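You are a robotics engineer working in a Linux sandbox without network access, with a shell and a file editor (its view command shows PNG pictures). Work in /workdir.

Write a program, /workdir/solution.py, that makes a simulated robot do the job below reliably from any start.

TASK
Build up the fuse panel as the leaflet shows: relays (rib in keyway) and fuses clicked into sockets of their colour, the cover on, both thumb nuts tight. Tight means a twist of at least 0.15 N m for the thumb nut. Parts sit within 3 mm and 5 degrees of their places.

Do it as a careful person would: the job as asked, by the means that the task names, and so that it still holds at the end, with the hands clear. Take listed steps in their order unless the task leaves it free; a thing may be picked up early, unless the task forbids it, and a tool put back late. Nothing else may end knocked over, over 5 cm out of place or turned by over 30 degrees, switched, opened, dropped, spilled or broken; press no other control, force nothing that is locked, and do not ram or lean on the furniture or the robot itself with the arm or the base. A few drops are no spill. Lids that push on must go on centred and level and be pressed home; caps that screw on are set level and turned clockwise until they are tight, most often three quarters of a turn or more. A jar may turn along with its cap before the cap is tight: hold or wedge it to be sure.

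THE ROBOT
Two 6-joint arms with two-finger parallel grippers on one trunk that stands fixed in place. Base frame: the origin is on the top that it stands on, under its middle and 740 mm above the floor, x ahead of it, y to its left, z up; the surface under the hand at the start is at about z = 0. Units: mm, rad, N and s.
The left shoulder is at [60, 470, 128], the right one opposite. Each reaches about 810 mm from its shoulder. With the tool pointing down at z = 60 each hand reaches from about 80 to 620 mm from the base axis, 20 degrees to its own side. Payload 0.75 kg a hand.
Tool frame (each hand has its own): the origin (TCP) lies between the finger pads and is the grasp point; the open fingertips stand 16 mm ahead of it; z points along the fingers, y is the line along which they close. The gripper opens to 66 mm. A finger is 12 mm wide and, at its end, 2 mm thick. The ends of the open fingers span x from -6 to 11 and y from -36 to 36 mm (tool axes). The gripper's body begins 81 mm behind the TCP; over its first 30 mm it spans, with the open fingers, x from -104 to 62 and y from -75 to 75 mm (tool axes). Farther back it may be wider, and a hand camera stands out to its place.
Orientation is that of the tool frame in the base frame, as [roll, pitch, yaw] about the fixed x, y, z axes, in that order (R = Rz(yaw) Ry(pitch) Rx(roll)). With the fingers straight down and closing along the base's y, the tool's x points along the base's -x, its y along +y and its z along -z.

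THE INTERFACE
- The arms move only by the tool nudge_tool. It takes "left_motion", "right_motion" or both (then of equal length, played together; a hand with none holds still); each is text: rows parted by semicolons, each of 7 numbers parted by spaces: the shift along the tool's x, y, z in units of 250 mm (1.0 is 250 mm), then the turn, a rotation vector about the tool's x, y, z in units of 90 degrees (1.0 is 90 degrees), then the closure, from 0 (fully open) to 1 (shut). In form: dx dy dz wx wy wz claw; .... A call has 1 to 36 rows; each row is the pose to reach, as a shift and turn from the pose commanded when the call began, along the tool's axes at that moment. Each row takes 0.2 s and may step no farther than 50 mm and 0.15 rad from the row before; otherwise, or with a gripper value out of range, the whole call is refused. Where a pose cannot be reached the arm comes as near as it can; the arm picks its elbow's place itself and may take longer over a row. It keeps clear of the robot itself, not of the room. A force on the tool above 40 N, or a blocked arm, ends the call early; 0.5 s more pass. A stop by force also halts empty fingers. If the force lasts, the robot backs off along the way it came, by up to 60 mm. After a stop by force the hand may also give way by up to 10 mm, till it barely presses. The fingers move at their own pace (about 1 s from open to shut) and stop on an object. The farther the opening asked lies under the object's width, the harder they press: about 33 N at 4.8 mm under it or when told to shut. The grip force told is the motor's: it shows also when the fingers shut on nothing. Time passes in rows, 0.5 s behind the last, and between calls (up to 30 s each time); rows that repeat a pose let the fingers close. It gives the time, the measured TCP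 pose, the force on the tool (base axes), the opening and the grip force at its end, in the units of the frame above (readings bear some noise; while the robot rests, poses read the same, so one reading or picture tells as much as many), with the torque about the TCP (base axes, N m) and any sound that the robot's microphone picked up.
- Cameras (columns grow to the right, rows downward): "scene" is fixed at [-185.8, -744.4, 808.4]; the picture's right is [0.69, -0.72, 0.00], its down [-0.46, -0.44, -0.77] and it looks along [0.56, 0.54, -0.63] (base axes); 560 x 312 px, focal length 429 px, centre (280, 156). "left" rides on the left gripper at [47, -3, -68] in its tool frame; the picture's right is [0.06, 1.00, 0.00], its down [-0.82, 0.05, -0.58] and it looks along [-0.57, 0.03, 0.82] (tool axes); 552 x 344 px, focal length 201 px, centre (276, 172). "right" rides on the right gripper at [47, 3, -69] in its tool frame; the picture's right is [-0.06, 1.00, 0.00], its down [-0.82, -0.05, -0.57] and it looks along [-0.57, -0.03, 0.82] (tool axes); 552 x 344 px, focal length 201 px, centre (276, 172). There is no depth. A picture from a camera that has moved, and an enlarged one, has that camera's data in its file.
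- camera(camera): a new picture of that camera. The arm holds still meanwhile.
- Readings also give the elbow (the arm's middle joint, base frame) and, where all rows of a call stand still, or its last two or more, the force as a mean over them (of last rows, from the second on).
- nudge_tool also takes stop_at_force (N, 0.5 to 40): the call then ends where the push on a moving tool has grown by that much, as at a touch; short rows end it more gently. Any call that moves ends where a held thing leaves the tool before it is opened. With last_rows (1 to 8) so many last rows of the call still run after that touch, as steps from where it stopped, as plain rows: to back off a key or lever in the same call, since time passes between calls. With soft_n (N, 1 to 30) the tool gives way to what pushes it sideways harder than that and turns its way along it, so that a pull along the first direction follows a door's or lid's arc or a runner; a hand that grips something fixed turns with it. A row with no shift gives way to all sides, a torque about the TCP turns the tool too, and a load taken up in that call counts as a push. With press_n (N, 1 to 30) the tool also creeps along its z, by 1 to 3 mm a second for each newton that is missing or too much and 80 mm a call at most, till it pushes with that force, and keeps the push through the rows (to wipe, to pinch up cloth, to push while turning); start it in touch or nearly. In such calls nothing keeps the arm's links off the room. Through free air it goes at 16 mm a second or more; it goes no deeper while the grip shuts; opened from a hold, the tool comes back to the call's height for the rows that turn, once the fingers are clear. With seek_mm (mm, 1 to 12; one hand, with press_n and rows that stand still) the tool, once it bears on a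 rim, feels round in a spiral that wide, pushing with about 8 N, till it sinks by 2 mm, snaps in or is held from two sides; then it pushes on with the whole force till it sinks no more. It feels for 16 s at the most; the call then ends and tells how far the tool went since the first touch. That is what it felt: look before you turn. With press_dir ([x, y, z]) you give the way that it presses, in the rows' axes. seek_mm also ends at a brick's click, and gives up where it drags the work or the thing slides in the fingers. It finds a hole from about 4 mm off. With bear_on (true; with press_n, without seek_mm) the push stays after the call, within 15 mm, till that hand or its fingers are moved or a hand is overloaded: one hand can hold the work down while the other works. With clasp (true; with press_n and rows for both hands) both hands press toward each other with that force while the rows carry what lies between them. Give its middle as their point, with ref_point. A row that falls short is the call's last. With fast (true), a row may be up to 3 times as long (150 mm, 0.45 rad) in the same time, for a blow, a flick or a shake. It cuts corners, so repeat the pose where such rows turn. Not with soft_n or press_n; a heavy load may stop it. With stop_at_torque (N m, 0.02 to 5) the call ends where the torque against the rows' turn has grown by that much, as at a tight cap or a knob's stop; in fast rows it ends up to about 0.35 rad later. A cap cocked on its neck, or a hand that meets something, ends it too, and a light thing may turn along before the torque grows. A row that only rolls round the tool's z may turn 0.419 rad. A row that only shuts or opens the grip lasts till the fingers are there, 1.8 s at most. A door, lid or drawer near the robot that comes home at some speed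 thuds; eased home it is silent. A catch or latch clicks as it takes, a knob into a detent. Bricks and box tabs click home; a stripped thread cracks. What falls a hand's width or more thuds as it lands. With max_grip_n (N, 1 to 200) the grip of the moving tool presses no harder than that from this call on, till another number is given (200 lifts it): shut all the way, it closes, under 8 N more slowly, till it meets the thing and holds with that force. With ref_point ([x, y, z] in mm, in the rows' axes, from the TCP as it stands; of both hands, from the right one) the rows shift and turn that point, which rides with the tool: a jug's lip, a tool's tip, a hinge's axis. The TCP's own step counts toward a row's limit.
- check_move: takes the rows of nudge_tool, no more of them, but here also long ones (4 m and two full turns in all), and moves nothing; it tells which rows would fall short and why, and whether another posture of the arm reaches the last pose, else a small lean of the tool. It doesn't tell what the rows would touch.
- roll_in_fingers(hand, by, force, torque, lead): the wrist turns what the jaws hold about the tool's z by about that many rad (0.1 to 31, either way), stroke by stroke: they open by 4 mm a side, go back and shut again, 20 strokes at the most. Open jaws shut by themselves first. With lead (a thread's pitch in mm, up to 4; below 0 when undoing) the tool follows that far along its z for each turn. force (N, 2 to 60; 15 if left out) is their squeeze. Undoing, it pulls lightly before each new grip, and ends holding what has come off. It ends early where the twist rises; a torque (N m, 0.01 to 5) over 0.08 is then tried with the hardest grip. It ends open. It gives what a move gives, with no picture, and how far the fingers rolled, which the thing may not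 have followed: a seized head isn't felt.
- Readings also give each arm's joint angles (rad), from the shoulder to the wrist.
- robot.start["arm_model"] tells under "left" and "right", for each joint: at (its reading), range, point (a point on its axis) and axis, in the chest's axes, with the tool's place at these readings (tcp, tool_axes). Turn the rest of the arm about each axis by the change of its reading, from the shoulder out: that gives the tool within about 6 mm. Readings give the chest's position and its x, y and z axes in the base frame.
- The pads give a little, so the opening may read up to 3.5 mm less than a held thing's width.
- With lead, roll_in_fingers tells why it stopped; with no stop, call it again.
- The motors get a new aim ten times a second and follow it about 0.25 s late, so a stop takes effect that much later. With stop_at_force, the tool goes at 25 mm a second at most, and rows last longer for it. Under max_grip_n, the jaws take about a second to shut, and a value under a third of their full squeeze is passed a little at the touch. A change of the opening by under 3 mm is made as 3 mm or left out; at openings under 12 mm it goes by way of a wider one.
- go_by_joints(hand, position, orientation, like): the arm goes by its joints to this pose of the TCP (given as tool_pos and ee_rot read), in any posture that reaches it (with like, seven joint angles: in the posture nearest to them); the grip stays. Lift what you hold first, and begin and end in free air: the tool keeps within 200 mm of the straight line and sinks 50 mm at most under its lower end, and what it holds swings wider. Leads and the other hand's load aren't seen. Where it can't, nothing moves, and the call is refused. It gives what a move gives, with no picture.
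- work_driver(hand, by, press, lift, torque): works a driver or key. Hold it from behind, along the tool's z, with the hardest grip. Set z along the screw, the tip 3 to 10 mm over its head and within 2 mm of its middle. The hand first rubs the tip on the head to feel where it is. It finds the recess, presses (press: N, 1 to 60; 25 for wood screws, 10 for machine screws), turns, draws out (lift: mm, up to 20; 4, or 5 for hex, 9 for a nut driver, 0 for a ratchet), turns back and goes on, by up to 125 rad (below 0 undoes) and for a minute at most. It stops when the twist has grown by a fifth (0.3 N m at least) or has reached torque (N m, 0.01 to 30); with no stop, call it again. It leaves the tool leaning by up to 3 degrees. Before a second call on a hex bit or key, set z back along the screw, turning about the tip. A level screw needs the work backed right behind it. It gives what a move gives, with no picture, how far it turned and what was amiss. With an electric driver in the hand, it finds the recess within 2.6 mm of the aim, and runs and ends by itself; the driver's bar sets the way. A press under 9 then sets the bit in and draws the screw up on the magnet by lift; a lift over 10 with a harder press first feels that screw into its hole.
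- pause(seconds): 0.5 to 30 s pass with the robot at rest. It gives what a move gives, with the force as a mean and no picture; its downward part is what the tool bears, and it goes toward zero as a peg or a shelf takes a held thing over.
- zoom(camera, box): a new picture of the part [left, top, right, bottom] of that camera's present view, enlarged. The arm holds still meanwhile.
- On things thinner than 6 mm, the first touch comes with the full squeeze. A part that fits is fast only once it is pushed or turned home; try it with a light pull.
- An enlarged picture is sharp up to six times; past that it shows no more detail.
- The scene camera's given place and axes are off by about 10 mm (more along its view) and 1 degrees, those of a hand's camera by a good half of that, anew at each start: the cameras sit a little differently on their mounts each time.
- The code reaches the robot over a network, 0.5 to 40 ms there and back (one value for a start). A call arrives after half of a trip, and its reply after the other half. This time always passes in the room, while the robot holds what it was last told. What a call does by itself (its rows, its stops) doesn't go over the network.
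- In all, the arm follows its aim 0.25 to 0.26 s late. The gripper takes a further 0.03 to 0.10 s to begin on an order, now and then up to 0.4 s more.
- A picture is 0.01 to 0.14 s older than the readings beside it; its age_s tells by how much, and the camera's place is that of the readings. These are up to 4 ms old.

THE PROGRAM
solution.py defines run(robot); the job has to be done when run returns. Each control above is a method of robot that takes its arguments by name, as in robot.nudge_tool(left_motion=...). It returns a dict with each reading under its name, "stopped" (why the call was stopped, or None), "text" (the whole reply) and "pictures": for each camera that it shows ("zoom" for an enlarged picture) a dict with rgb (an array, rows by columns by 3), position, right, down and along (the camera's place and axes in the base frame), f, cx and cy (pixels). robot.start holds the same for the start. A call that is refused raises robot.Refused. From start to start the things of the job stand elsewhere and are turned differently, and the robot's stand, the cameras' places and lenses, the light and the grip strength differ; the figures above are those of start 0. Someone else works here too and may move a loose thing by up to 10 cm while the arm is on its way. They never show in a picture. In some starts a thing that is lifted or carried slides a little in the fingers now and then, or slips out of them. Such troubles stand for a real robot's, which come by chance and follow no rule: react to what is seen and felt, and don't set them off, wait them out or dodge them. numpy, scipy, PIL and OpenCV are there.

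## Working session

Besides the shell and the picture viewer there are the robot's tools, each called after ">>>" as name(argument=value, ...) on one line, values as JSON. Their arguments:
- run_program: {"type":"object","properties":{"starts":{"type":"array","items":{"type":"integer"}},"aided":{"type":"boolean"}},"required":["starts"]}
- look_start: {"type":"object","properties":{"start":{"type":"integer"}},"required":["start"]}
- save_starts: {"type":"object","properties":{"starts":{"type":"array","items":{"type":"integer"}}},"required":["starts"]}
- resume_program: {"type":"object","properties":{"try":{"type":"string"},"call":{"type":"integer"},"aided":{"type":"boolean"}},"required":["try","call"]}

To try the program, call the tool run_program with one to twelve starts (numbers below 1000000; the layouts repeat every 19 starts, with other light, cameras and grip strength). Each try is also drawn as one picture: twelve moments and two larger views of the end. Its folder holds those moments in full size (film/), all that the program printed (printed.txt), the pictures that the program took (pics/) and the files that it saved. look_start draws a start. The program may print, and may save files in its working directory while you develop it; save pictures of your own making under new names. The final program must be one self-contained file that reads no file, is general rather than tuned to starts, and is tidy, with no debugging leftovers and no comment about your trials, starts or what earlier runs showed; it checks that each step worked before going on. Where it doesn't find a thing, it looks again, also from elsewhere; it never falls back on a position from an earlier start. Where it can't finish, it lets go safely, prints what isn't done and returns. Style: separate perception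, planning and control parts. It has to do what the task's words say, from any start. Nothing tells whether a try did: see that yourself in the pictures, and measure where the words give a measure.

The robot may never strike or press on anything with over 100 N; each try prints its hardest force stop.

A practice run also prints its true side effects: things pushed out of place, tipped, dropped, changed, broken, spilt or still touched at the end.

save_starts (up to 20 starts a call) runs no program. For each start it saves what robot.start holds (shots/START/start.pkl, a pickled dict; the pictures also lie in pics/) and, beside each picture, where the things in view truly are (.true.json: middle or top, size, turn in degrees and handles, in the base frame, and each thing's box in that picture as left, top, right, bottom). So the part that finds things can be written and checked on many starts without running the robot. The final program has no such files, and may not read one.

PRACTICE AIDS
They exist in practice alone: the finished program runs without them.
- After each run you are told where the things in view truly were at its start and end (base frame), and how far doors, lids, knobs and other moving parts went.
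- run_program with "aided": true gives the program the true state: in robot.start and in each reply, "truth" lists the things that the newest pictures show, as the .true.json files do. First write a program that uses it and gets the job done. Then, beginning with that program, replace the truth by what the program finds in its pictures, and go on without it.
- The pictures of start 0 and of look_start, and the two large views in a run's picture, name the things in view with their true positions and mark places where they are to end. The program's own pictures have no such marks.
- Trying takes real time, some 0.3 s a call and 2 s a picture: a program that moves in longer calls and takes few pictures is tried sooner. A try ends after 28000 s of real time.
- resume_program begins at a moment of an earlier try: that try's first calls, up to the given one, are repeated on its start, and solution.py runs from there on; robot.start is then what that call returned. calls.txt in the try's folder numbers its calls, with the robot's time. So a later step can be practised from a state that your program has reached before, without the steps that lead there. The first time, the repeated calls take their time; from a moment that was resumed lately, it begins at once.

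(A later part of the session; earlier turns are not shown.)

>>> run_program(starts=[47,53,57,59,62,64,67,68])

```text
start 47: the program ran to its end; ended at 2333 s after 1459 calls; force stops 0; side effects: none; picture: runs/035_start47/film.png
truly, at the start (base frame, mm): panel cover middle [292.0, -469.0, 29.0], turned 63.0 degrees; blue relay middle [449.0, 223.0, 14.0], turned -26.0 degrees; white relay middle [524.0, 373.0, 14.0], turned -33.0 degrees; purple relay middle [426.0, 309.0, 27.0], turned -90.0 degrees; white relay middle [156.0, 237.0, 14.0], turned 143.0 degrees; blue relay middle [168.0, 148.0, 14.0], turned 125.0 degrees; green blade fuse middle [417.0, 140.0, 5.0], turned -96.0 degrees; yellow blade fuse middle [299.0, 395.0, 5.0], turned 38.0 degrees; red blade fuse middle [544.0, 195.0, 5.0], turned -144.0 degrees; yellow blade fuse middle [427.0, 53.0, 5.0], turned -25.0 degrees; orange blade fuse middle [120.0, 303.0, 5.0], turned 120.0 degrees; blue blade fuse middle [299.0, 108.0, 8.0], turned -168.0 degrees; orange blade fuse middle [418.0, -8.0, 5.0], turned 159.0 degrees; blue blade fuse middle [355.0, 120.0, 5.0], turned -177.0 degrees; yellow blade fuse middle [396.0, -74.0, 6.0], turned -62.0 degrees; green blade fuse middle [390.0, 414.0, 5.0], turned 140.0 degrees
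truly, at the end (base frame, mm): panel cover middle [275.0, -51.0, 59.0], turned 90.0 degrees; blue relay middle [314.0, 39.0, 41.0], turned -90.0 degrees; purple relay middle [315.0, -50.0, 41.0], turned -90.0 degrees; white relay middle [314.0, -6.0, 42.0], turned -90.0 degrees; green blade fuse middle [226.0, -142.0, 39.0], turned 90.0 degrees; yellow blade fuse middle [264.0, 5.0, 38.0], turned 90.0 degrees; red blade fuse middle [264.0, -31.0, 38.0], turned 90.0 degrees; yellow blade fuse middle [264.0, -68.0, 38.0], turned 90.0 degrees; orange blade fuse middle [226.0, 43.0, 38.0], turned 90.0 degrees; blue blade fuse middle [226.0, 6.0, 39.0], turned 90.0 degrees; orange blade fuse middle [264.0, -106.0, 39.0], turned 90.0 degrees; blue blade fuse middle [264.0, -142.0, 39.0], turned 90.0 degrees; yellow blade fuse middle [226.0, -31.0, 39.0], turned 90.0 degrees; green blade fuse middle [264.0, 43.0, 39.0], turned 90.0 degrees; green blade fuse middle [226.0, -69.0, 39.0], turned 90.0 degrees; thumb nut middle [275.0, 74.0, 77.0], turned 127.0 degrees
Trouble: the rib of the blue relay is on another side.
Trouble: the fingers missed the orange fuse.
Trouble: the fingers missed the orange fuse.
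The fuse panel is built up.
calls 1459 sim 2333 wall 1742 in calls 1455 pics 190

start 53: the program ran to its end; ended at 2723 s after 1983 calls; force stops 16, the hardest at 50 N; side effects: fuse carrier was pushed out of place; picture: runs/035_start53/film.png
truly, at the start (base frame, mm): panel cover middle [456.0, -461.0, 29.0], turned 26.0 degrees; blue relay middle [87.0, -35.0, 14.0], turned -137.0 degrees; white relay middle [414.0, 221.0, 14.0], turned 130.0 degrees; purple relay middle [248.0, 447.0, 14.0], turned -152.0 degrees; white relay middle [530.0, 200.0, 14.0], turned -15.0 degrees; blue relay middle [92.0, 331.0, 14.0], turned 162.0 degrees; green blade fuse middle [120.0, 186.0, 5.0], turned 33.0 degrees; yellow blade fuse middle [309.0, 109.0, 5.0], turned -65.0 degrees; red blade fuse middle [421.0, -114.0, 5.0], turned 146.0 degrees; yellow blade fuse middle [452.0, 92.0, 5.0], turned -105.0 degrees; orange blade fuse middle [442.0, 162.0, 5.0], turned 15.0 degrees; blue blade fuse middle [48.0, 244.0, 5.0], turned -23.0 degrees; orange blade fuse middle [76.0, 39.0, 5.0], turned -16.0 degrees; blue blade fuse middle [181.0, -96.0, 5.0], turned 173.0 degrees; yellow blade fuse middle [156.0, 26.0, 5.0], turned 133.0 degrees; green blade fuse middle [253.0, 141.0, 25.0], turned 90.0 degrees
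truly, at the end (base frame, mm): panel cover middle [456.0, -461.0, 29.0], turned 26.0 degrees; blue relay middle [314.0, 39.0, 41.0], turned -90.0 degrees; white relay middle [314.0, -95.0, 42.0], turned -90.0 degrees; purple relay middle [314.0, -50.0, 41.0], turned -90.0 degrees; white relay middle [314.0, -6.0, 42.0], turned -90.0 degrees; blue relay middle [314.0, -139.0, 42.0], turned -90.0 degrees; green blade fuse middle [226.0, -68.0, 39.0], turned 90.0 degrees; yellow blade fuse middle [309.0, 109.0, 5.0], turned -65.0 degrees; red blade fuse middle [226.0, -106.0, 39.0], turned 90.0 degrees; yellow blade fuse middle [264.0, 5.0, 39.0], turned 90.0 degrees; orange blade fuse middle [264.0, -106.0, 39.0], turned 90.0 degrees; blue blade fuse middle [264.0, -143.0, 38.0], turned 90.0 degrees; orange blade fuse middle [226.0, 43.0, 39.0], turned 90.0 degrees; blue blade fuse middle [226.0, 6.0, 39.0], turned 90.0 degrees; yellow blade fuse middle [264.0, -69.0, 38.0], turned 90.0 degrees; green blade fuse middle [264.0, 43.0, 39.0], turned 90.0 degrees
Trouble: the fingers missed the blue relay.
Trouble: the fingers missed the blue relay.
Trouble: the green fuse does not go into its place.
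Trouble: the green fuse does not lie as expected.
Trouble: the green fuse in row 2, place 6 from the right did not click.
Trouble: the green fuse in row 2, place 6 from the right did not click.
Trouble: the green fuse in row 2, place 6 from the right has to be put in again.
Trouble: the green fuse does not lie as expected.
Trouble: the green fuse in row 3, place 1 from the right did not click.
Not done: yellow fuse in row 3, place 4 from the right; cover; right thumb nut; left thumb nut.
calls 1982 sim 2723 wall 2058 in calls 1586 pics 361

start 57: the program ran to its end; ended at 2412 s after 1574 calls; force stops 0; side effects: none; picture: runs/035_start57/film.png
truly, at the start (base frame, mm): panel cover middle [346.0, -480.0, 29.0], turned 135.0 degrees; blue relay middle [440.0, 61.0, 14.0], turned -156.0 degrees; white relay middle [333.0, 409.0, 14.0], turned -95.0 degrees; purple relay middle [431.0, 435.0, 14.0], turned 84.0 degrees; white relay middle [546.0, 190.0, 14.0], turned -4.0 degrees; blue relay middle [569.0, 352.0, 14.0], turned 121.0 degrees; green blade fuse middle [462.0, -21.0, 5.0], turned -45.0 degrees; yellow blade fuse middle [421.0, 130.0, 5.0], turned 63.0 degrees; red blade fuse middle [489.0, 251.0, 5.0], turned -48.0 degrees; yellow blade fuse middle [168.0, -71.0, 5.0], turned -118.0 degrees; orange blade fuse middle [402.0, -1.0, 5.0], turned -36.0 degrees; blue blade fuse middle [124.0, 177.0, 5.0], turned 108.0 degrees; orange blade fuse middle [407.0, -103.0, 5.0], turned -48.0 degrees; blue blade fuse middle [268.0, 113.0, 9.0], turned -178.0 degrees; yellow blade fuse middle [162.0, 84.0, 5.0], turned 104.0 degrees; green blade fuse middle [162.0, 301.0, 5.0], turned 10.0 degrees
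truly, at the end (base frame, mm): panel cover middle [275.0, -50.0, 59.0], turned -90.0 degrees; blue relay middle [314.0, -139.0, 42.0], turned -90.0 degrees; white relay middle [314.0, -95.0, 42.0], turned -90.0 degrees; purple relay middle [314.0, -50.0, 42.0], turned -90.0 degrees; white relay middle [314.0, -5.0, 41.0], turned -90.0 degrees; blue relay middle [314.0, 39.0, 41.0], turned -90.0 degrees; green blade fuse middle [226.0, -69.0, 38.0], turned 90.0 degrees; yellow blade fuse middle [226.0, -32.0, 39.0], turned 90.0 degrees; red blade fuse middle [264.0, -31.0, 39.0], turned 90.0 degrees; orange blade fuse middle [264.0, -105.0, 39.0], turned 90.0 degrees; orange blade fuse middle [226.0, 43.0, 39.0], turned 90.0 degrees; blue blade fuse middle [226.0, 6.0, 39.0], turned 90.0 degrees; green blade fuse middle [264.0, 43.0, 39.0], turned 90.0 degrees; thumb nut middle [275.0, -174.0, 77.0], turned -167.0 degrees; thumb nut middle [275.0, 74.0, 77.0], turned 46.0 degrees; relay carrier middle [330.0, 325.0, 10.0], turned -90.0 degrees
Trouble: the fingers missed the blue relay.
The fuse panel is built up.
calls 1574 sim 2412 wall 1757 in calls 1462 pics 188

start 59: the program ran to its end; ended at 2656 s after 1527 calls; force stops 0; side effects: none; picture: runs/035_start59/film.png
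truly, at the start (base frame, mm): panel cover middle [337.0, -384.0, 29.0], turned 127.0 degrees; blue relay middle [418.0, 277.0, 14.0], turned 56.0 degrees; white relay middle [371.0, 511.0, 14.0], turned 162.0 degrees; purple relay middle [270.0, 561.0, 14.0], turned 97.0 degrees; white relay middle [537.0, 466.0, 14.0], turned -99.0 degrees; blue relay middle [442.0, 173.0, 14.0], turned -104.0 degrees; green blade fuse middle [432.0, 124.0, 5.0], turned 120.0 degrees; yellow blade fuse middle [459.0, 537.0, 5.0], turned 160.0 degrees; red blade fuse middle [241.0, 245.0, 5.0], turned 75.0 degrees; yellow blade fuse middle [420.0, 59.0, 5.0], turned 17.0 degrees; orange blade fuse middle [50.0, 141.0, 5.0], turned 82.0 degrees; blue blade fuse middle [384.0, 109.0, 5.0], turned -126.0 degrees; orange blade fuse middle [384.0, -92.0, 5.0], turned -92.0 degrees; blue blade fuse middle [496.0, 406.0, 5.0], turned -171.0 degrees; yellow blade fuse middle [442.0, 346.0, 5.0], turned -8.0 degrees; green blade fuse middle [428.0, 228.0, 5.0], turned -96.0 degrees
truly, at the end (base frame, mm): panel cover middle [275.0, 50.0, 59.0], turned 90.0 degrees; blue relay middle [314.0, -39.0, 41.0], turned -90.0 degrees; white relay middle [314.0, 6.0, 42.0], turned -90.0 degrees; purple relay middle [314.0, 50.0, 41.0], turned -90.0 degrees; white relay middle [314.0, 95.0, 41.0], turned -90.0 degrees; blue relay middle [314.0, 139.0, 41.0], turned -90.0 degrees; green blade fuse middle [226.0, -43.0, 39.0], turned 90.0 degrees; yellow blade fuse middle [264.0, 32.0, 39.0], turned 90.0 degrees; yellow blade fuse middle [226.0, 69.0, 39.0], turned 90.0 degrees; orange blade fuse middle [264.0, -5.0, 39.0], turned 90.0 degrees; blue blade fuse middle [226.0, 106.0, 39.0],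 turned 90.0 degrees; orange blade fuse middle [226.0, 143.0, 39.0], turned 90.0 degrees; yellow blade fuse middle [264.0, 106.0, 38.0], turned 90.0 degrees; green blade fuse middle [226.0, 31.0, 38.0], turned -90.0 degrees; green blade fuse middle [264.0, 143.0, 39.0], turned 90.0 degrees; thumb nut middle [275.0, 174.0, 77.0], turned 167.0 degrees
The fuse panel is built up.
calls 1527 sim 2656 wall 1910 in calls 1609 pics 214

start 62: the program ran to its end; ended at 2314 s after 1450 calls; force stops 0; side effects: none; picture: runs/035_start62/film.png
truly, at the start (base frame, mm): panel cover middle [451.0, -484.0, 29.0], turned -176.0 degrees; blue relay middle [87.0, 109.0, 14.0], turned 133.0 degrees; white relay middle [242.0, 115.0, 15.0], turned 166.0 degrees; purple relay middle [451.0, 154.0, 14.0], turned -135.0 degrees; white relay middle [532.0, 232.0, 14.0], turned 173.0 degrees; blue relay middle [130.0, 298.0, 14.0], turned 17.0 degrees; green blade fuse middle [525.0, 383.0, 5.0], turned 67.0 degrees; yellow blade fuse middle [329.0, 440.0, 5.0], turned 111.0 degrees; red blade fuse middle [460.0, 33.0, 5.0], turned 120.0 degrees; yellow blade fuse middle [320.0, 282.0, 5.0], turned 178.0 degrees; orange blade fuse middle [102.0, 44.0, 5.0], turned 112.0 degrees; blue blade fuse middle [188.0, 101.0, 5.0], turned 122.0 degrees; orange blade fuse middle [15.0, 180.0, 5.0], turned 150.0 degrees; blue blade fuse middle [186.0, 178.0, 5.0], turned 142.0 degrees; yellow blade fuse middle [456.0, 254.0, 5.0], turned -98.0 degrees; green blade fuse middle [428.0, -32.0, 5.0], turned -121.0 degrees
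truly, at the end (base frame, mm): panel cover middle [274.0, -51.0, 59.0], turned -90.0 degrees; blue relay middle [314.0, -139.0, 42.0], turned -90.0 degrees; white relay middle [314.0, -6.0, 41.0], turned -90.0 degrees; purple relay middle [314.0, -50.0, 41.0], turned -90.0 degrees; white relay middle [314.0, -95.0, 42.0], turned -90.0 degrees; blue relay middle [315.0, 39.0, 41.0], turned -90.0 degrees; green blade fuse middle [226.0, -68.0, 38.0], turned 90.0 degrees; yellow blade fuse middle [264.0, -69.0, 39.0], turned 90.0 degrees; red blade fuse middle [226.0, -105.0, 39.0], turned 90.0 degrees; yellow blade fuse middle [226.0, -32.0, 39.0], turned 90.0 degrees; orange blade fuse middle [264.0, -106.0, 39.0], turned 90.0 degrees; blue blade fuse middle [226.0, 6.0, 38.0], turned 90.0 degrees; orange blade fuse middle [226.0, 43.0, 39.0], turned 90.0 degrees; blue blade fuse middle [264.0, -142.0, 38.0], turned -90.0 degrees; yellow blade fuse middle [264.0, 6.0, 38.0], turned 90.0 degrees; green blade fuse middle [226.0, -142.0, 39.0], turned 90.0 degrees
Trouble: the white relay does not lie as expected.
The fuse panel is built up.
calls 1450 sim 2314 wall 1716 in calls 1432 pics 187

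start 64: the program ran to its end; ended at 2472 s after 1579 calls; force stops 0; side effects: none; picture: runs/035_start64/film.png
truly, at the start (base frame, mm): panel cover middle [331.0, -376.0, 29.0], turned -168.0 degrees; blue relay middle [518.0, 247.0, 14.0], turned 101.0 degrees; white relay middle [494.0, 399.0, 14.0], turned -54.0 degrees; purple relay middle [476.0, 16.0, 14.0], turned -37.0 degrees; white relay middle [368.0, 396.0, 14.0], turned 45.0 degrees; blue relay middle [62.0, 293.0, 14.0], turned -21.0 degrees; green blade fuse middle [290.0, 106.0, 10.0], turned 78.0 degrees; yellow blade fuse middle [110.0, 7.0, 5.0], turned -99.0 degrees; red blade fuse middle [123.0, -77.0, 5.0], turned -153.0 degrees; yellow blade fuse middle [429.0, 114.0, 5.0], turned 49.0 degrees; orange blade fuse middle [283.0, 416.0, 5.0], turned 145.0 degrees; blue blade fuse middle [436.0, -56.0, 5.0], turned 58.0 degrees; orange blade fuse middle [149.0, 87.0, 5.0], turned 45.0 degrees; blue blade fuse middle [40.0, 146.0, 5.0], turned 141.0 degrees; yellow blade fuse middle [258.0, 119.0, 5.0], turned -112.0 degrees; green blade fuse middle [207.0, 439.0, 5.0], turned -56.0 degrees
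truly, at the end (base frame, mm): panel cover middle [275.0, -51.0, 59.0], turned -90.0 degrees; blue relay middle [314.0, 39.0, 41.0], turned -90.0 degrees; white relay middle [314.0, -94.0, 41.0], turned -90.0 degrees; purple relay middle [314.0, -50.0, 42.0], turned -90.0 degrees; white relay middle [314.0, -6.0, 41.0], turned -90.0 degrees; blue relay middle [314.0, -139.0, 42.0], turned -90.0 degrees; green blade fuse middle [226.0, -142.0, 38.0], turned -90.0 degrees; yellow blade fuse middle [264.0, -68.0, 38.0], turned 90.0 degrees; red blade fuse middle [226.0, -106.0, 39.0], turned 90.0 degrees; yellow blade fuse middle [264.0, 6.0, 39.0], turned 90.0 degrees; orange blade fuse middle [264.0, -106.0, 38.0], turned 90.0 degrees; blue blade fuse middle [264.0, -142.0, 38.0], turned 90.0 degrees; orange blade fuse middle [226.0, 43.0, 39.0], turned 90.0 degrees; blue blade fuse middle [226.0, 6.0, 39.0], turned 90.0 degrees; yellow blade fuse middle [226.0, -32.0, 39.0], turned 90.0 degrees; green blade fuse middle [226.0, -68.0, 39.0], turned 90.0 degrees
Trouble: the blue relay does not lie as expected.
Trouble: the fingers missed the green fuse.
The fuse panel is built up.
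calls 1579 sim 2472 wall 1804 in calls 1497 pics 192

start 67: the program ran to its end; ended at 2412 s after 1434 calls; force stops 0; side effects: none; picture: runs/035_start67/film.png
truly, at the start (base frame, mm): panel cover middle [409.0, -497.0, 29.0], turned 27.0 degrees; blue relay middle [82.0, -38.0, 14.0], turned -110.0 degrees; white relay middle [272.0, 355.0, 14.0], turned -65.0 degrees; purple relay middle [81.0, 203.0, 14.0], turned -61.0 degrees; white relay middle [116.0, 334.0, 14.0], turned -176.0 degrees; blue relay middle [368.0, 177.0, 14.0], turned -88.0 degrees; green blade fuse middle [495.0, 220.0, 5.0], turned 20.0 degrees; red blade fuse middle [77.0, 114.0, 5.0], turned 123.0 degrees; yellow blade fuse middle [352.0, 121.0, 5.0], turned -75.0 degrees; orange blade fuse middle [365.0, -54.0, 5.0], turned 63.0 degrees; blue blade fuse middle [205.0, 68.0, 5.0], turned -154.0 degrees; orange blade fuse middle [441.0, 169.0, 5.0], turned -178.0 degrees; blue blade fuse middle [427.0, 356.0, 5.0], turned 6.0 degrees; yellow blade fuse middle [86.0, 49.0, 5.0], turned 37.0 degrees; green blade fuse middle [126.0, 276.0, 5.0], turned 69.0 degrees; red blade fuse middle [341.0, 6.0, 5.0], turned 123.0 degrees
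truly, at the end (base frame, mm): panel cover middle [225.0, -101.0, 59.0], turned 90.0 degrees; blue relay middle [264.0, -189.0, 42.0], turned -90.0 degrees; white relay middle [265.0, -144.0, 41.0], turned -90.0 degrees; purple relay middle [264.0, -100.0, 42.0], turned -90.0 degrees; white relay middle [264.0, -56.0, 41.0], turned -90.0 degrees; blue relay middle [264.0, -12.0, 42.0], turned -90.0 degrees; green blade fuse middle [176.0, -119.0, 39.0], turned 90.0 degrees; yellow blade fuse middle [214.0, -118.0, 39.0], turned 90.0 degrees; red blade fuse middle [214.0, -82.0, 39.0], turned 90.0 degrees; yellow blade fuse middle [214.0, -44.0, 38.0], turned 90.0 degrees; orange blade fuse middle [176.0, -7.0, 39.0], turned -90.0 degrees; blue blade fuse middle [176.0, -44.0, 39.0], turned -90.0 degrees; orange blade fuse middle [214.0, -156.0, 39.0], turned 90.0 degrees; blue blade fuse middle [214.0, -193.0, 39.0], turned 90.0 degrees; yellow blade fuse middle [176.0, -82.0, 39.0], turned 90.0 degrees; green blade fuse middle [176.0, -193.0, 39.0], turned 90.0 degrees
Trouble: the red fuse does not lie as expected.
The fuse panel is built up.
calls 1434 sim 2412 wall 1788 in calls 1503 pics 186

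start 68: the program ran to its end; ended at 2357 s after 1496 calls; force stops 0; side effects: none; picture: runs/035_start68/film.png
truly, at the start (base frame, mm): panel cover middle [359.0, -451.0, 29.0], turned -12.0 degrees; blue relay middle [404.0, 386.0, 14.0], turned -79.0 degrees; white relay middle [181.0, 417.0, 14.0], turned 45.0 degrees; purple relay middle [608.0, 263.0, 14.0], turned -45.0 degrees; white relay middle [69.0, 254.0, 14.0], turned -71.0 degrees; blue relay middle [397.0, 107.0, 14.0], turned -24.0 degrees; green blade fuse middle [98.0, 31.0, 5.0], turned 171.0 degrees; yellow blade fuse middle [257.0, 107.0, 10.0], turned -4.0 degrees; red blade fuse middle [397.0, 40.0, 5.0], turned -32.0 degrees; yellow blade fuse middle [377.0, 457.0, 5.0], turned 171.0 degrees; orange blade fuse middle [81.0, 152.0, 5.0], turned -128.0 degrees; blue blade fuse middle [332.0, 103.0, 5.0], turned -179.0 degrees; orange blade fuse middle [458.0, 127.0, 5.0], turned -133.0 degrees; blue blade fuse middle [160.0, 17.0, 5.0], turned -85.0 degrees; yellow blade fuse middle [463.0, 265.0, 5.0], turned -170.0 degrees; green blade fuse middle [182.0, 143.0, 5.0], turned -16.0 degrees
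truly, at the end (base frame, mm): panel cover middle [275.0, -49.0, 59.0], turned 90.0 degrees; blue relay middle [315.0, 39.0, 42.0], turned -90.0 degrees; white relay middle [314.0, -6.0, 42.0], turned -90.0 degrees; purple relay middle [314.0, -50.0, 41.0], turned -90.0 degrees; blue relay middle [314.0, -139.0, 42.0], turned -90.0 degrees; green blade fuse middle [264.0, 43.0, 38.0], turned 90.0 degrees; yellow blade fuse middle [226.0, -32.0, 39.0], turned 90.0 degrees; red blade fuse middle [264.0, -32.0, 39.0], turned 90.0 degrees; yellow blade fuse middle [264.0, 6.0, 39.0], turned 90.0 degrees; blue blade fuse middle [226.0, 6.0, 39.0], turned -90.0 degrees; orange blade fuse middle [226.0, 43.0, 39.0], turned 90.0 degrees; yellow blade fuse middle [264.0, -69.0, 39.0], turned 90.0 degrees; red blade fuse middle [226.0, -106.0, 39.0], turned 90.0 degrees; thumb nut middle [275.0, 74.0, 77.0], turned -65.0 degrees; relay carrier middle [330.0, 325.0, 10.0], turned -90.0 degrees
The fuse panel is built up.
calls 1496 sim 2357 wall 1741 in calls 1440 pics 190
```

```bash
cd /workdir; ls; ls runs | tail -20; cat runs/035_start53/log.txt | cut -c1-220 | head -300
```

```text
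__pycache__
build.py
cfg.py
conv.py
dev.py
devlog.py
ed.py
ev.py
exp1.py
exp2.py
exp3.py
exp4.py
exp5.py
explib.py
fp.py
grid.py
h.py
hf.py
hooks.py
kin.py
old
pics
pv.py
rect.py
runs
sh.py
shots
solution.py
src
start0
t1.py
t10.py
t11.py
t12.py
t13.py
t14.py
t15.py
t16.py
t17.py
t18.py
t19.py
t2.py
t20.py
t21.py
t22.py
t23.py
t3.py
t4.py
t5.py
t6.py
t6b.py
t7.py
t8.py
t9.py
tmp
vis0.py
x1.py
x2.py
030_start4
030_start5
030_start6
030_start7
033_start1
033_start12
033_start15
033_start3
033_start4
033_start6
033_start8
033_start9
035_start47
035_start53
035_start57
035_start59
035_start62
035_start64
035_start67
035_start68
0 == get_bearings sim 0 wall 0
160   update 108.9s ['yef 0.92 [299 110   5]', 'orf 0.92 [70 33  5]', 'blf 0.91 [ 38 238   4]', 'yef 0.90 [158  33   4]', 'grf 0.90 [119 182   4]', 'blf 0.89 [182 -89   5]', 'ref 0.89 [ 424 -100    4]', 'orf 0.88 [438 16
160 == advance sim 177 wall 209
166   update 2.7s ['orf 0.90 [439 163   5]', 'whr 0.87 [412 223  14]', 'grf 0.84 [423 274   4]', 'ref 0.79 [479 267   4]'] missing []
166 == advance sim 214 wall 231
166  take white relay [412. 223.  14.] left cost 0.9 open 45 tilt 20 -> [430.  20.  14.]
170   hover 0.73 dz -1.0 [ 0.  -1.  -0.6] [-0.   0.1 -0.1]
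171    settle x0 [-0.  -0.8 -0.2] F [0.6 0.3 1.5]
175    settle x3 [-0.2  0.6 -0.7] F [ 0.7 -1.1 -2.3]
176    shut 29.9
177   width 29.9
181    settle x1 [-1.2 -0.1 -0.9] F [-2.8  3.7  0.7]
184 == advance sim 239 wall 246
184  take white relay [430.  20.  14.] right cost 0.8 open 45 tilt 43 -> white relay in row 1, place 2 from the right
190   hover 0.84 dz 0.1 [-2.8  0.1  0. ] [ 0.1 -0.7 -0.2]
192    settle x1 [ 0.2  0.2 -0.5] F [-0.1  0.9  1.5]
196    settle x3 [ 0.8  0.2 -0. ] F [-4.1 -2.7  1. ]
197    shut 29.9
198   width 29.9
206   hand 0.66 [ 0.4 -0.   0.6] [0.4 0.  0. ]
207   labels 143 0.71 [0.3 0.1 0.3] [-0.  0. -0.]
210    settle x2 [0.1 0.  0.1] F [-0.6  0.   1.1]
212    press 9 z 67.0 moved [-0.2  0.1 -1.6] F [-0.2  0.7  6. ] w 29.9
213    press 16 z 65.3 moved [-0.9  0.4 -2.2] F [ 1.9  5.7 10.1] w 29.9
214    press 0 z 63.1 moved [0.2 0.1 0. ] F [-0.6 -0.9 -0.2] w 29.9
214   push_in True [ 0.7 -0.4  5.2] [0.6 0.4 0.2] z0 57.8
216   FITTED white relay in row 1, place 2 from the right False
216 == advance sim 282 wall 270
217    shut 0.0
221    settle x1 [ 0.5 -0.8  0.1] F [-0.7 -0.7  0.5]
223    press 12 z 80.2 moved [ 1.4  0.1 -0.3] F [ 0.7  0.1 11.3] w 0.0
224    press 21 z 79.9 moved [ 0.3 -1.7 -1.4] F [ 1.3  0.4 20. ] w 0.0
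225    heard snap nudge_tool
225    press 28 z 78.4 moved [ 0.3 -2.4 -3.3] F [ 1.8  1.9 22.8] w 0.0
226    press 0 z 75.1 moved [-0.1  0.3 -0.2] F [-0.1  1.8  2.2] w 0.0
226   click True right lean 0.0 off [ 0.2 -2.  -6.6]
227 == advance sim 297 wall 278
233   update 3.1s ['grf 0.84 [423 274   4]', 'whr 0.81 [518 209  14]', 'ref 0.79 [480 267   4]'] missing []
233 == advance sim 307 wall 286
233  take white relay [518. 209.  14.] left cost 1.5 open 45 tilt 20 -> [ 90. 120.  14.]
238   hover 0.74 dz -1.7 [ 0.8 -1.7  0.5] [ 0.   0.1 -0. ]
239    settle x0 [-0.5 -0.8 -0.4] F [-0.2 -0.5  2. ]
244    settle x4 [ 0.5  0.2 -0.9] F [ 3.  -2.7  0.6]
245    shut 29.9
246   width 29.9
250    settle x1 [ 0.7  0.2 -0.6] F [ 0.4 -0.3  1.7]
253 == advance sim 343 wall 305
253  take white relay [ 90. 120.  14.] right cost 0.7 open 45 tilt 49 -> white relay in row 1, place 4 from the right
259   hover 0.70 dz -1.0 [-2.8 -1.  -0.2] [-0.  -0.4 -0.1]
263    settle x3 [ 0.7 -0.5 -2.3] F [-0.7 -3.8  0.5]
265    settle x1 [ 0.4  0.6 -0.3] F [-0.6 -1.9  1.7]
266    shut 29.9
267   width 29.9
275   hand 0.63 [ 0.3 -1.1  1.8] [-0.6  0.   0. ]
276   labels 103 0.70 [-0.4  0.3  0.2] [ 0.  0. -0.]
279    settle x2 [ 0.5  0.  -0.4] F [-2.4 -2.9 -0.6]
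281    press 9 z 67.5 moved [-0.3 -0.3 -1.3] F [0.2 3.4 4.6] w 29.9
282    press 16 z 66.2 moved [ 0.1 -1.3 -3.1] F [ 2.9  4.6 11. ] w 29.9
283    press 0 z 63.1 moved [-0.2 -0.  -0.1] F [-0.5 -0.8  0.8] w 29.9
283   push_in True [0.3 1.4 4.8] [ 0.2 -0.2  0.4] z0 58.1
285   FITTED white relay in row 1, place 4 from the right False
285 == advance sim 386 wall 329
286    shut 0.0
292    settle x3 [-0.3 -0.4 -2.8] F [ 1.3  3.4 -1.2]
294    press 12 z 79.4 moved [-0.3  0.8  0.3] F [-0.7 -2.4 10.4] w 0.0
295    press 21 z 79.7 moved [-0.9  0.5 -1.5] F [ 1.6  3.2 19.8] w 0.0
296    heard snap nudge_tool
296    press 28 z 78.2 moved [-0.5  0.7 -2.9] F [ 2.2  6.2 24.2] w 0.0
297    press 0 z 75.3 moved [ 0.4 -0.2 -0.3] F [0.5 0.4 0. ] w 0.0
297   click True right lean 0.0 off [-0.1  0.5 -6.4]
298 == advance sim 402 wall 338
304   update 1.1s ['pur 0.83 [244 453  14]'] missing []
304 == advance sim 412 wall 344
304  take purple relay [244. 453.  14.] left cost 1.5 open 45 tilt 20 -> [ 90. 120.  14.]
308   hover 0.81 dz 0.0 [0.4 0.  0.6] [0.1 0.  0. ]
309    settle x0 [-0.4 -0.7  0.8] F [0.2 0.8 1.3]
316    settle x6 [-0.6  0.9 -0.2] F [0.9 1.2 0.5]
317    shut 29.9
318   width 29.9
322    settle x1 [ 0.3  0.5 -0.4] F [-0.7  3.3  0.1]
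325 == advance sim 438 wall 361
325  take purple relay [ 90. 120.  14.] right cost 0.7 open 45 tilt 49 -> purple relay in row 1, place 3 from the right
331   hover 0.85 dz -1.9 [-2.9 -1.9 -0.6] [ 0.  -0.  -0.2]
332    settle x0 [-0.6 -0.1 -0.4] F [0.5 0.8 1.9]
333    settle x0 [0.2 0.4 0.6] F [0.9 0.1 2.1]
334    shut 29.9
335   width 29.9
343   hand 0.75 [0.3 1.1 1.2] [-0.3  0.   0. ]
344   labels 129 0.70 [0.  0.3 0.2] [-0. -0. -0.]
353    settle x8 [-0.5  0.2  0.5] F [-2.3 -2.9  0.2]
355    press 9 z 67.9 moved [-0.4  0.4 -1.2] F [2.  3.1 5.1] w 29.9
356    press 16 z 66.7 moved [-0.6 -0.4 -2.7] F [2.5 5.8 9.7] w 29.9
357    press 0 z 64.0 moved [-0.   0.1 -0.2] F [-2.3 -2.3 -0.7] w 29.9
357   push_in True [0.6 0.3 5. ] [ 0.4 -0.1  0.2] z0 58.7
359   FITTED purple relay in row 1, place 3 from the right False
359 == advance sim 482 wall 386
360    shut 0.0
366    settle x3 [0.8 1.  1.7] F [-1.2 -1.7 -1.7]
368    press 12 z 80.2 moved [ 0.2 -0.6 -0.6] F [-2.1 -3.  10.2] w 0.0
369    press 21 z 79.5 moved [ 0.4 -1.1 -1.4] F [ 1.2  2.6 20.8] w 0.0
370    press 28 z 78.2 moved [ 0.4 -1.5 -2.4] F [ 1.9  2.6 23.1] w 0.0
371    heard snap nudge_tool
371    press 33 z 75.8 moved [ 1.1 -0.6 -1.5] F [ 3.7  4.3 26.8] w 0.0
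372    press 0 z 74.3 moved [-0.1  0.5 -0.1] F [1.3 1.5 2.8] w 0.0
372   click True right lean 0.0 off [ 1.  -0.1 -7.3]
373 == advance sim 500 wall 397
378   update 1.4s ['orf 0.89 [70 31  4]', 'blr 0.84 [ 86 -31  14]', 'dat 0.74 [ 132 -150   10]'] missing []
378 == advance sim 506 wall 402
378  take blue relay [ 86. -31.  14.] right cost 2.0 open 50 tilt 0 -> [ 170. -240.   14.]
382   hover 0.77 dz 0.0 [ 0.3  0.  -0.1] [-0.1  0.4  0. ]
384    settle x1 [ 0.5  0.  -0.4] F [-0.1  0.2  0.7]
386    settle x1 [-0.1 -0.2 -0.9] F [-0.5 -3.5 -0.1]
387    shut 34.8
388   width 34.8
392    settle x1 [0.3 0.3 0.4] F [0.7 0.4 1.4]
395 == advance sim 528 wall 417
395  take blue relay [ 170. -240.   14.] right cost 0.7 open 45 tilt 49 -> blue relay in row 1, place 5 from the right
399   hover 0.92 dz -0.2 [-1.3 -0.2 -1. ] [-0.1  0.1 -0.3]
401    settle x1 [-0.7  0.6  0.1] F [-1.3  0.8  0.7]
405    settle x3 [-0.4 -0.4 -0.3] F [ 0.7 -1.  -3.2]
406    shut 29.9
407   width 29.9
415   hand 0.71 [0.3 0.  1.6] [0.6 0.  0. ]
416   labels 48 0.73 [-0.5  0.4  0.2] [0. 0. 0.]
421    settle x4 [ 0.  0. -0.] F [ 1.2  0.2 -1.5]
423    press 9 z 67.5 moved [-0.2  0.4 -2.7] F [5.4 5.8 6.8] w 29.9
424    press 16 z 64.7 moved [-0.2 -0.4 -1.8] F [ 3.4  6.2 11.5] w 29.9
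425    press 0 z 63.0 moved [-0.1 -0.2 -0. ] F [-0.2 -1.4  1.5] w 29.9
425   push_in True [0.4 0.6 4.8] [ 0.3 -0.3  0.2] z0 58.1
427   FITTED blue relay in row 1, place 5 from the right False
427 == advance sim 565 wall 442
428    shut 0.0
435    settle x2 [ 1.   0.5 -0.4] F [0.2 0.7 1.6]
437    press 12 z 79.1 moved [-0.2  0.6 -0.5] F [ 0.2  0.2 15. ] w 0.0
438    press 21 z 78.5 moved [-0.4  0.6 -1.3] F [-0.9  0.  19.1] w 0.0
439    heard snap nudge_tool
439    press 28 z 77.2 moved [ 0.1  0.9 -4. ] F [ 2.1 -0.7 23.8] w 0.0
440    press 0 z 73.2 moved [0.1 0.3 0.3] F [ 1.7 -1.2  4.6] w 0.0
440   click True left lean 1.0 off [ 0.2  1.2 -8. ]
441 == advance sim 587 wall 454
446   update 0.9s ['blr 0.87 [ 91 331  14]'] missing []
446 == advance sim 593 wall 458
446  take blue relay [ 91. 331.  14.] left cost 3.3 open 45 tilt 38 -> [430.  20.  14.]
448    SHORT nudge_tool
452   hover 0.84 dz 1.1 [ 0.   1.1 -2.3] [ 0.  -0.8 -0.2]
453    SHORT nudge_tool
454    SHORT nudge_tool
455    SHORT nudge_tool
456    SHORT nudge_tool
456    settle x3 [ 1.8 -1.6 17.5] F [ 0.5 -0.9  1.3]
457    SHORT nudge_tool
458    SHORT nudge_tool
459    SHORT nudge_tool
460    SHORT nudge_tool
461    SHORT nudge_tool
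462    SHORT nudge_tool
463    SHORT nudge_tool
464    SHORT nudge_tool
465    SHORT nudge_tool
465    settle x8 [ 2.2 -1.  42.2] F [-0.1  0.1  0.8]
466   TROUBLE the fingers missed the blue relay [ 88.45 330.05  15.07]
467 == advance sim 614 wall 469
471   update 2.1s ['blr 0.87 [ 90 330  14]'] missing []
471 == advance sim 617 wall 473
471  take blue relay [ 90. 330.  14.] left cost 3.2 open 45 tilt 38 -> [130. -40.  14.]
473    SHORT nudge_tool
477   hover 0.56 dz 0.1 [ 0.7  0.1 -0.5] [-0.  -0.2  0.1]
478    SHORT nudge_tool
479    SHORT nudge_tool
480    SHORT nudge_tool
481    SHORT nudge_tool
481    settle x3 [-0.6 -2.3 17.1] F [0.6 0.1 0.3]
482    SHORT nudge_tool
483    SHORT nudge_tool
484    SHORT nudge_tool
485    SHORT nudge_tool
486    SHORT nudge_tool
487    SHORT nudge_tool
488    SHORT nudge_tool
489    SHORT nudge_tool
490    SHORT nudge_tool
490    settle x8 [-0.5 -2.3 42.2] F [0.4 0.8 1.1]
491   TROUBLE the fingers missed the blue relay [ 89.32 330.81  14.09]
492 == advance sim 640 wall 487
496   update 1.5s ['blr 0.84 [ 91 332  14]'] missing []
496 == advance sim 645 wall 491
496  take blue relay [ 91. 332.  14.] left cost 3.7 open 50 tilt 20 -> [430.  20.  14.]
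500   hover 0.89 dz 1.6 [-1.   1.6 -0.9] [-0.1  1.9 -0. ]
501    settle x0 [ 0.2 -0.3  0.2] F [ 0.1 -0.7  1.2]
503    settle x1 [-0.5 -0.4 -0.2] F [1.9 0.7 1.5]
504    shut 34.8
505   width 34.8
508    settle x0 [0.7 0.7 0.1] F [-0.4  0.3  1.3]
511 == advance sim 666 wall 507
511  take blue relay [430.  20.  14.] right cost 2.0 open 45 tilt 49 -> blue relay in row 1, place 1 from the right
517   hover 0.92 dz -0.0 [-1.6 -0.  -3.6] [-0.1 -0.3 -0.1]
521    settle x3 [-0.5  0.7 -2.6] F [ 0.3  1.1 -1.6]
527    settle x5 [ 0.   0.2 -0.2] F [ 0.8  0.8 -1.8]
528    shut 29.8
529   width 29.8
537   hand 0.73 [ 0.3 -0.5  0.7] [0.4 0.  0. ]
538   labels 117 0.70 [0.7 0.6 0.3] [ 0.  0. -0.]
545    settle x6 [ 0.   0.5 -0.4] F [ 2.7  2.1 -1.7]
547    press 9 z 69.1 moved [-0.7  0.8 -1.3] F [1.1 3.3 3.8] w 29.8
548    press 16 z 67.8 moved [-0.2  0.7 -2.9] F [-0.3  2.5 10.7] w 29.8
549    press 0 z 64.9 moved [-0.4  0.1 -0.6] F [-1.5 -0.9 -3.1] w 29.8
549   push_in True [ 0.6 -0.7  5. ] [0.5 0.2 0.2] z0 59.1
551   FITTED blue relay in row 1, place 1 from the right False
551 == advance sim 717 wall 546
552    shut 0.0
555    settle x0 [ 0.5  0.6 -0.1] F [0.7 0.7 1.1]
557    press 12 z 80.2 moved [ 1.5  0.8 -0.2] F [ 0.5  0.3 13.1] w 0.0
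558    press 21 z 80.1 moved [ 0.3 -1.1 -1.5] F [ 0.4 -0.4 18.2] w 0.0
559    press 28 z 78.5 moved [-0.2 -2.1 -1.8] F [ 2.1  2.1 22.6] w 0.0
560    heard snap nudge_tool
560    press 33 z 76.8 moved [ 0.1 -2.  -1.6] F [ 2.9  2.  29.6] w 0.0
561    press 0 z 75.2 moved [-0.4  0.4 -0. ] F [-0.5 -0.2  1.8] w 0.0
561   click True right lean 0.0 off [-0.2 -1.5 -6.4]
562 == advance sim 732 wall 556
568   update 1.4s ['yef 0.85 [300 109   4]', 'grf 0.80 [248 143  32]'] missing []
568 == advance sim 744 wall 566
568  take green fuse [248. 143.  32.] left cost 0.3 open 23 tilt 0 -> green fuse in row 2, place 6 from the right
572   hover 0.75 dz -3.2 [ 0.2 -0.9 -3.2] [0.  0.  0.5]
573    settle x0 [-0.4  0.9 -0.1] F [-0.4 -1.1  0.1]
575    settle x1 [0.2 0.  0.3] F [-0.4 -0.4  1.5]
576    shut 7.9
577   width 7.9
585   hand 0.54 [0.2 3.1 5. ] [27.  0.  0.]
586   labels 35 0.32 [ 0.2  0.4 -0.2] [-0.  0.  0.]
588    settle x1 [-20.1 -16.3  16. ] F [-10.9  -9.7  19. ]
590    press 9 z 91.9 moved [-23.6 -14.4  -0.7] F [ -1.9 -14.8   5.5] w 8.3
591    settle x0 [-20.8 -17.9  14.4] F [-4.7 -7.  16. ]
593    press 9 z 91.0 moved [-25.1 -14.2  -1.1] F [ -1.7 -15.9   4.5] w 8.8
594    settle x0 [-20.1 -14.7  14. ] F [-5.7 -3.4 14.5]
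596    press 9 z 90.4 moved [-22.6 -12.1  -0.6] F [ -2.1 -13.3   5.3] w 8.5
597    press 0 z 89.7 moved [ 0.9 -1.   1.4] F [ 1.3 -3.   1.2] w 8.1
597   push_in False [-21.8 -12.7  31.6] [-0.4 -1.2 -5.8] z0 59.6
604   hand 0.43 [ 0.4 -0.4  3.6] [30.1  0.   0. ]
605   labels 59 0.35 [-0.   0.2 -0.4] [ 0. -0. -0.]
606    STOP nudge_tool stopped in row 10 (left hand): the force on the tool passed its limit at 50 N (the readings are from after the stop); the commanded pose is now the me
607    settle x1 [-11.9 -16.5  39.5] F [-10.   12.4  31. ]
608    STOP nudge_tool stopped in row 13 (left hand): the force on the tool passed its limit at 40 N (the readings are from after the stop); the commanded pose is now the me
609    press 9 z 114.6 moved [-13.7  -7.8  -2.9] F [ -0.6 -11.5   7.7] w 7.9
610    STOP nudge_tool stopped in row 4 (left hand): the force on the tool passed its limit at 46 N (the readings are from after the stop); the commanded pose is now the mea
611    STOP nudge_tool stopped in row 5 (left hand): the force on the tool passed its limit at 42 N (the readings are from after the stop); the commanded pose is now the mea
612    settle x2 [ -5.3 -12.7  42.6] F [-9.5 10.7 29.8]
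613    STOP nudge_tool stopped in row 14 (left hand): the force on the tool passed its limit at 42 N (the readings are from after the stop); the commanded pose is now the me
614    press 9 z 116.1 moved [-8.1 -3.3 -2.9] F [-0.4 -8.1  7. ] w 7.9
615    settle x0 [ 2.7 -8.8 42. ] F [-9.2 14.9 35.7]
616    STOP nudge_tool stopped in row 1 (left hand): the force on the tool passed its limit at 40 N (the readings are from after the stop); the commanded pose is now the mea
617    press 9 z 115.4 moved [-1.6 -2.2 -2.7] F [ 1.7 -8.   6.7] w 7.9
618    press 0 z 112.7 moved [ 0.  -0.1  0.3] F [ 0.2 -1.   2.8] w 7.9
618   push_in False [-1.5 -2.2 59.2] [ 0.  -1.2 -0.8] z0 53.8
625   hand 0.44 [-0.2 -0.5  4. ] [-2.8  0.   0. ]
626   labels 0 0.00 [0. 0. 0.] [0. 0. 0.]
627    STOP nudge_tool stopped in row 5 (left hand): the force on the tool passed its limit at 46 N (the readings are from after the stop); the commanded pose is now the mea
628    settle x1 [  5.3 -15.8  44.3] F [-2.6  2.9 27.8]
629    STOP nudge_tool stopped in row 16 (left hand): the force on the tool passed its limit at 44 N (the readings are from after the stop); the commanded pose is now the me
630    press 9 z 114.6 moved [-2.1 -1.2 -2.8] F [ 2.3 -7.4  5.6] w 7.9
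631    STOP nudge_tool stopped in row 4 (left hand): the force on the tool passed its limit at 40 N (the readings are from after the stop); the commanded pose is now the mea
632    settle x1 [ 2.8 -7.9 43.4] F [-10.8  19.5  30.8]
633    STOP nudge_tool stopped in row 13 (left hand): the force on the tool passed its limit at 44 N (the readings are from after the stop); the commanded pose is now the me
634    press 9 z 113.0 moved [-2.5 -1.8 -2.6] F [ 3.3 -7.3  6.6] w 7.9
635    STOP nudge_tool stopped in row 4 (left hand): the force on the tool passed its limit at 45 N (the readings are from after the stop); the commanded pose is now the mea
636    settle x1 [ 4. -6. 42.] F [-8.4 14.6 29.3]
637    STOP nudge_tool stopped in row 13 (left hand): the force on the tool passed its limit at 44 N (the readings are from after the stop); the commanded pose is now the me
638    press 9 z 111.9 moved [-1.  -1.8 -2.8] F [ 3.1 -7.1  7. ] w 7.9
639    press 0 z 109.1 moved [-0.2  0.3  0.3] F [-1.1  1.8  3.4] w 7.9
639   push_in False [-1.2 -1.5 59.2] [ 0.3 -0.9 -0.7] z0 50.2
640   TROUBLE the green fuse does not go into its place
641 == advance sim 854 wall 682
641  put away green fuse
644    settle x0 [-2.9 -2.3  7.9] F [-0.5 -5.2 13.2]
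646 == advance sim 862 wall 689
651   update 0.5s ['ref 0.88 [480 268   4]'] missing []
651 == advance sim 871 wall 696
651  take red fuse [480. 268.   4.] left cost 0.7 open 43 tilt 49 -> red fuse in row 2, place 4 from the right
655   hover 0.52 dz 0.0 [-0.   1.2  3.1] [-0.4 -0.   0.1]
656    settle x0 [ 0.8 -0.3 -0.8] F [0.5 0.2 0.9]
665    settle x8 [ 0.7 -0.6  0.4] F [ 0.3  0.  -1.6]
666    shut 27.9
667   width 27.9
675   hand 0.82 [ 4.  -0.3 -3.2] [ 0.  -2.7  0. ]
676   labels 160 0.88 [-0.6 -0.7 -0.2] [-0.1  0.   0. ]
680    settle x3 [0.5 0.1 0.1] F [ 0.3 -6.1 -1.8]
682    press 9 z 70.9 moved [-0.6 -0.7 -1.2] F [ 0.8 -2.6  6.9] w 27.9
683    press 16 z 69.8 moved [-0.8 -0.1 -3.4] F [ 0.4 -2.6 12.9] w 27.9
684    press 0 z 66.4 moved [0.1 0.1 0. ] F [ 0.9 -2.   0.1] w 27.9
684   push_in True [-0.7  0.   5.3] [ 0.1  0.1 -0.2] z0 61.1
686   FITTED red fuse in row 2, place 4 from the right False
686 == advance sim 912 wall 726
687    shut 0.0
695    settle x3 [ 1.  0. -1.] F [ 0.2  1.  -1.1]
697    press 12 z 75.7 moved [ 0.4 -0.7  0.2] F [ 0.4  1.7 13. ] w 0.0
698    press 21 z 75.9 moved [ 1.3 -1.3 -1.4] F [ 3.1  4.2 20.4] w 0.0
699    heard snap nudge_tool
699    press 28 z 74.5 moved [ 0.4 -0.9 -3.8] F [ 2.6  4.2 27.2] w 0.0
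700    press 0 z 70.7 moved [-0.1  0.2  0.3] F [0.5 1.  2.3] w 0.0
700   click True right lean 0.0 off [ 0.3 -0.7 -6.5]
701 == advance sim 937 wall 739
```

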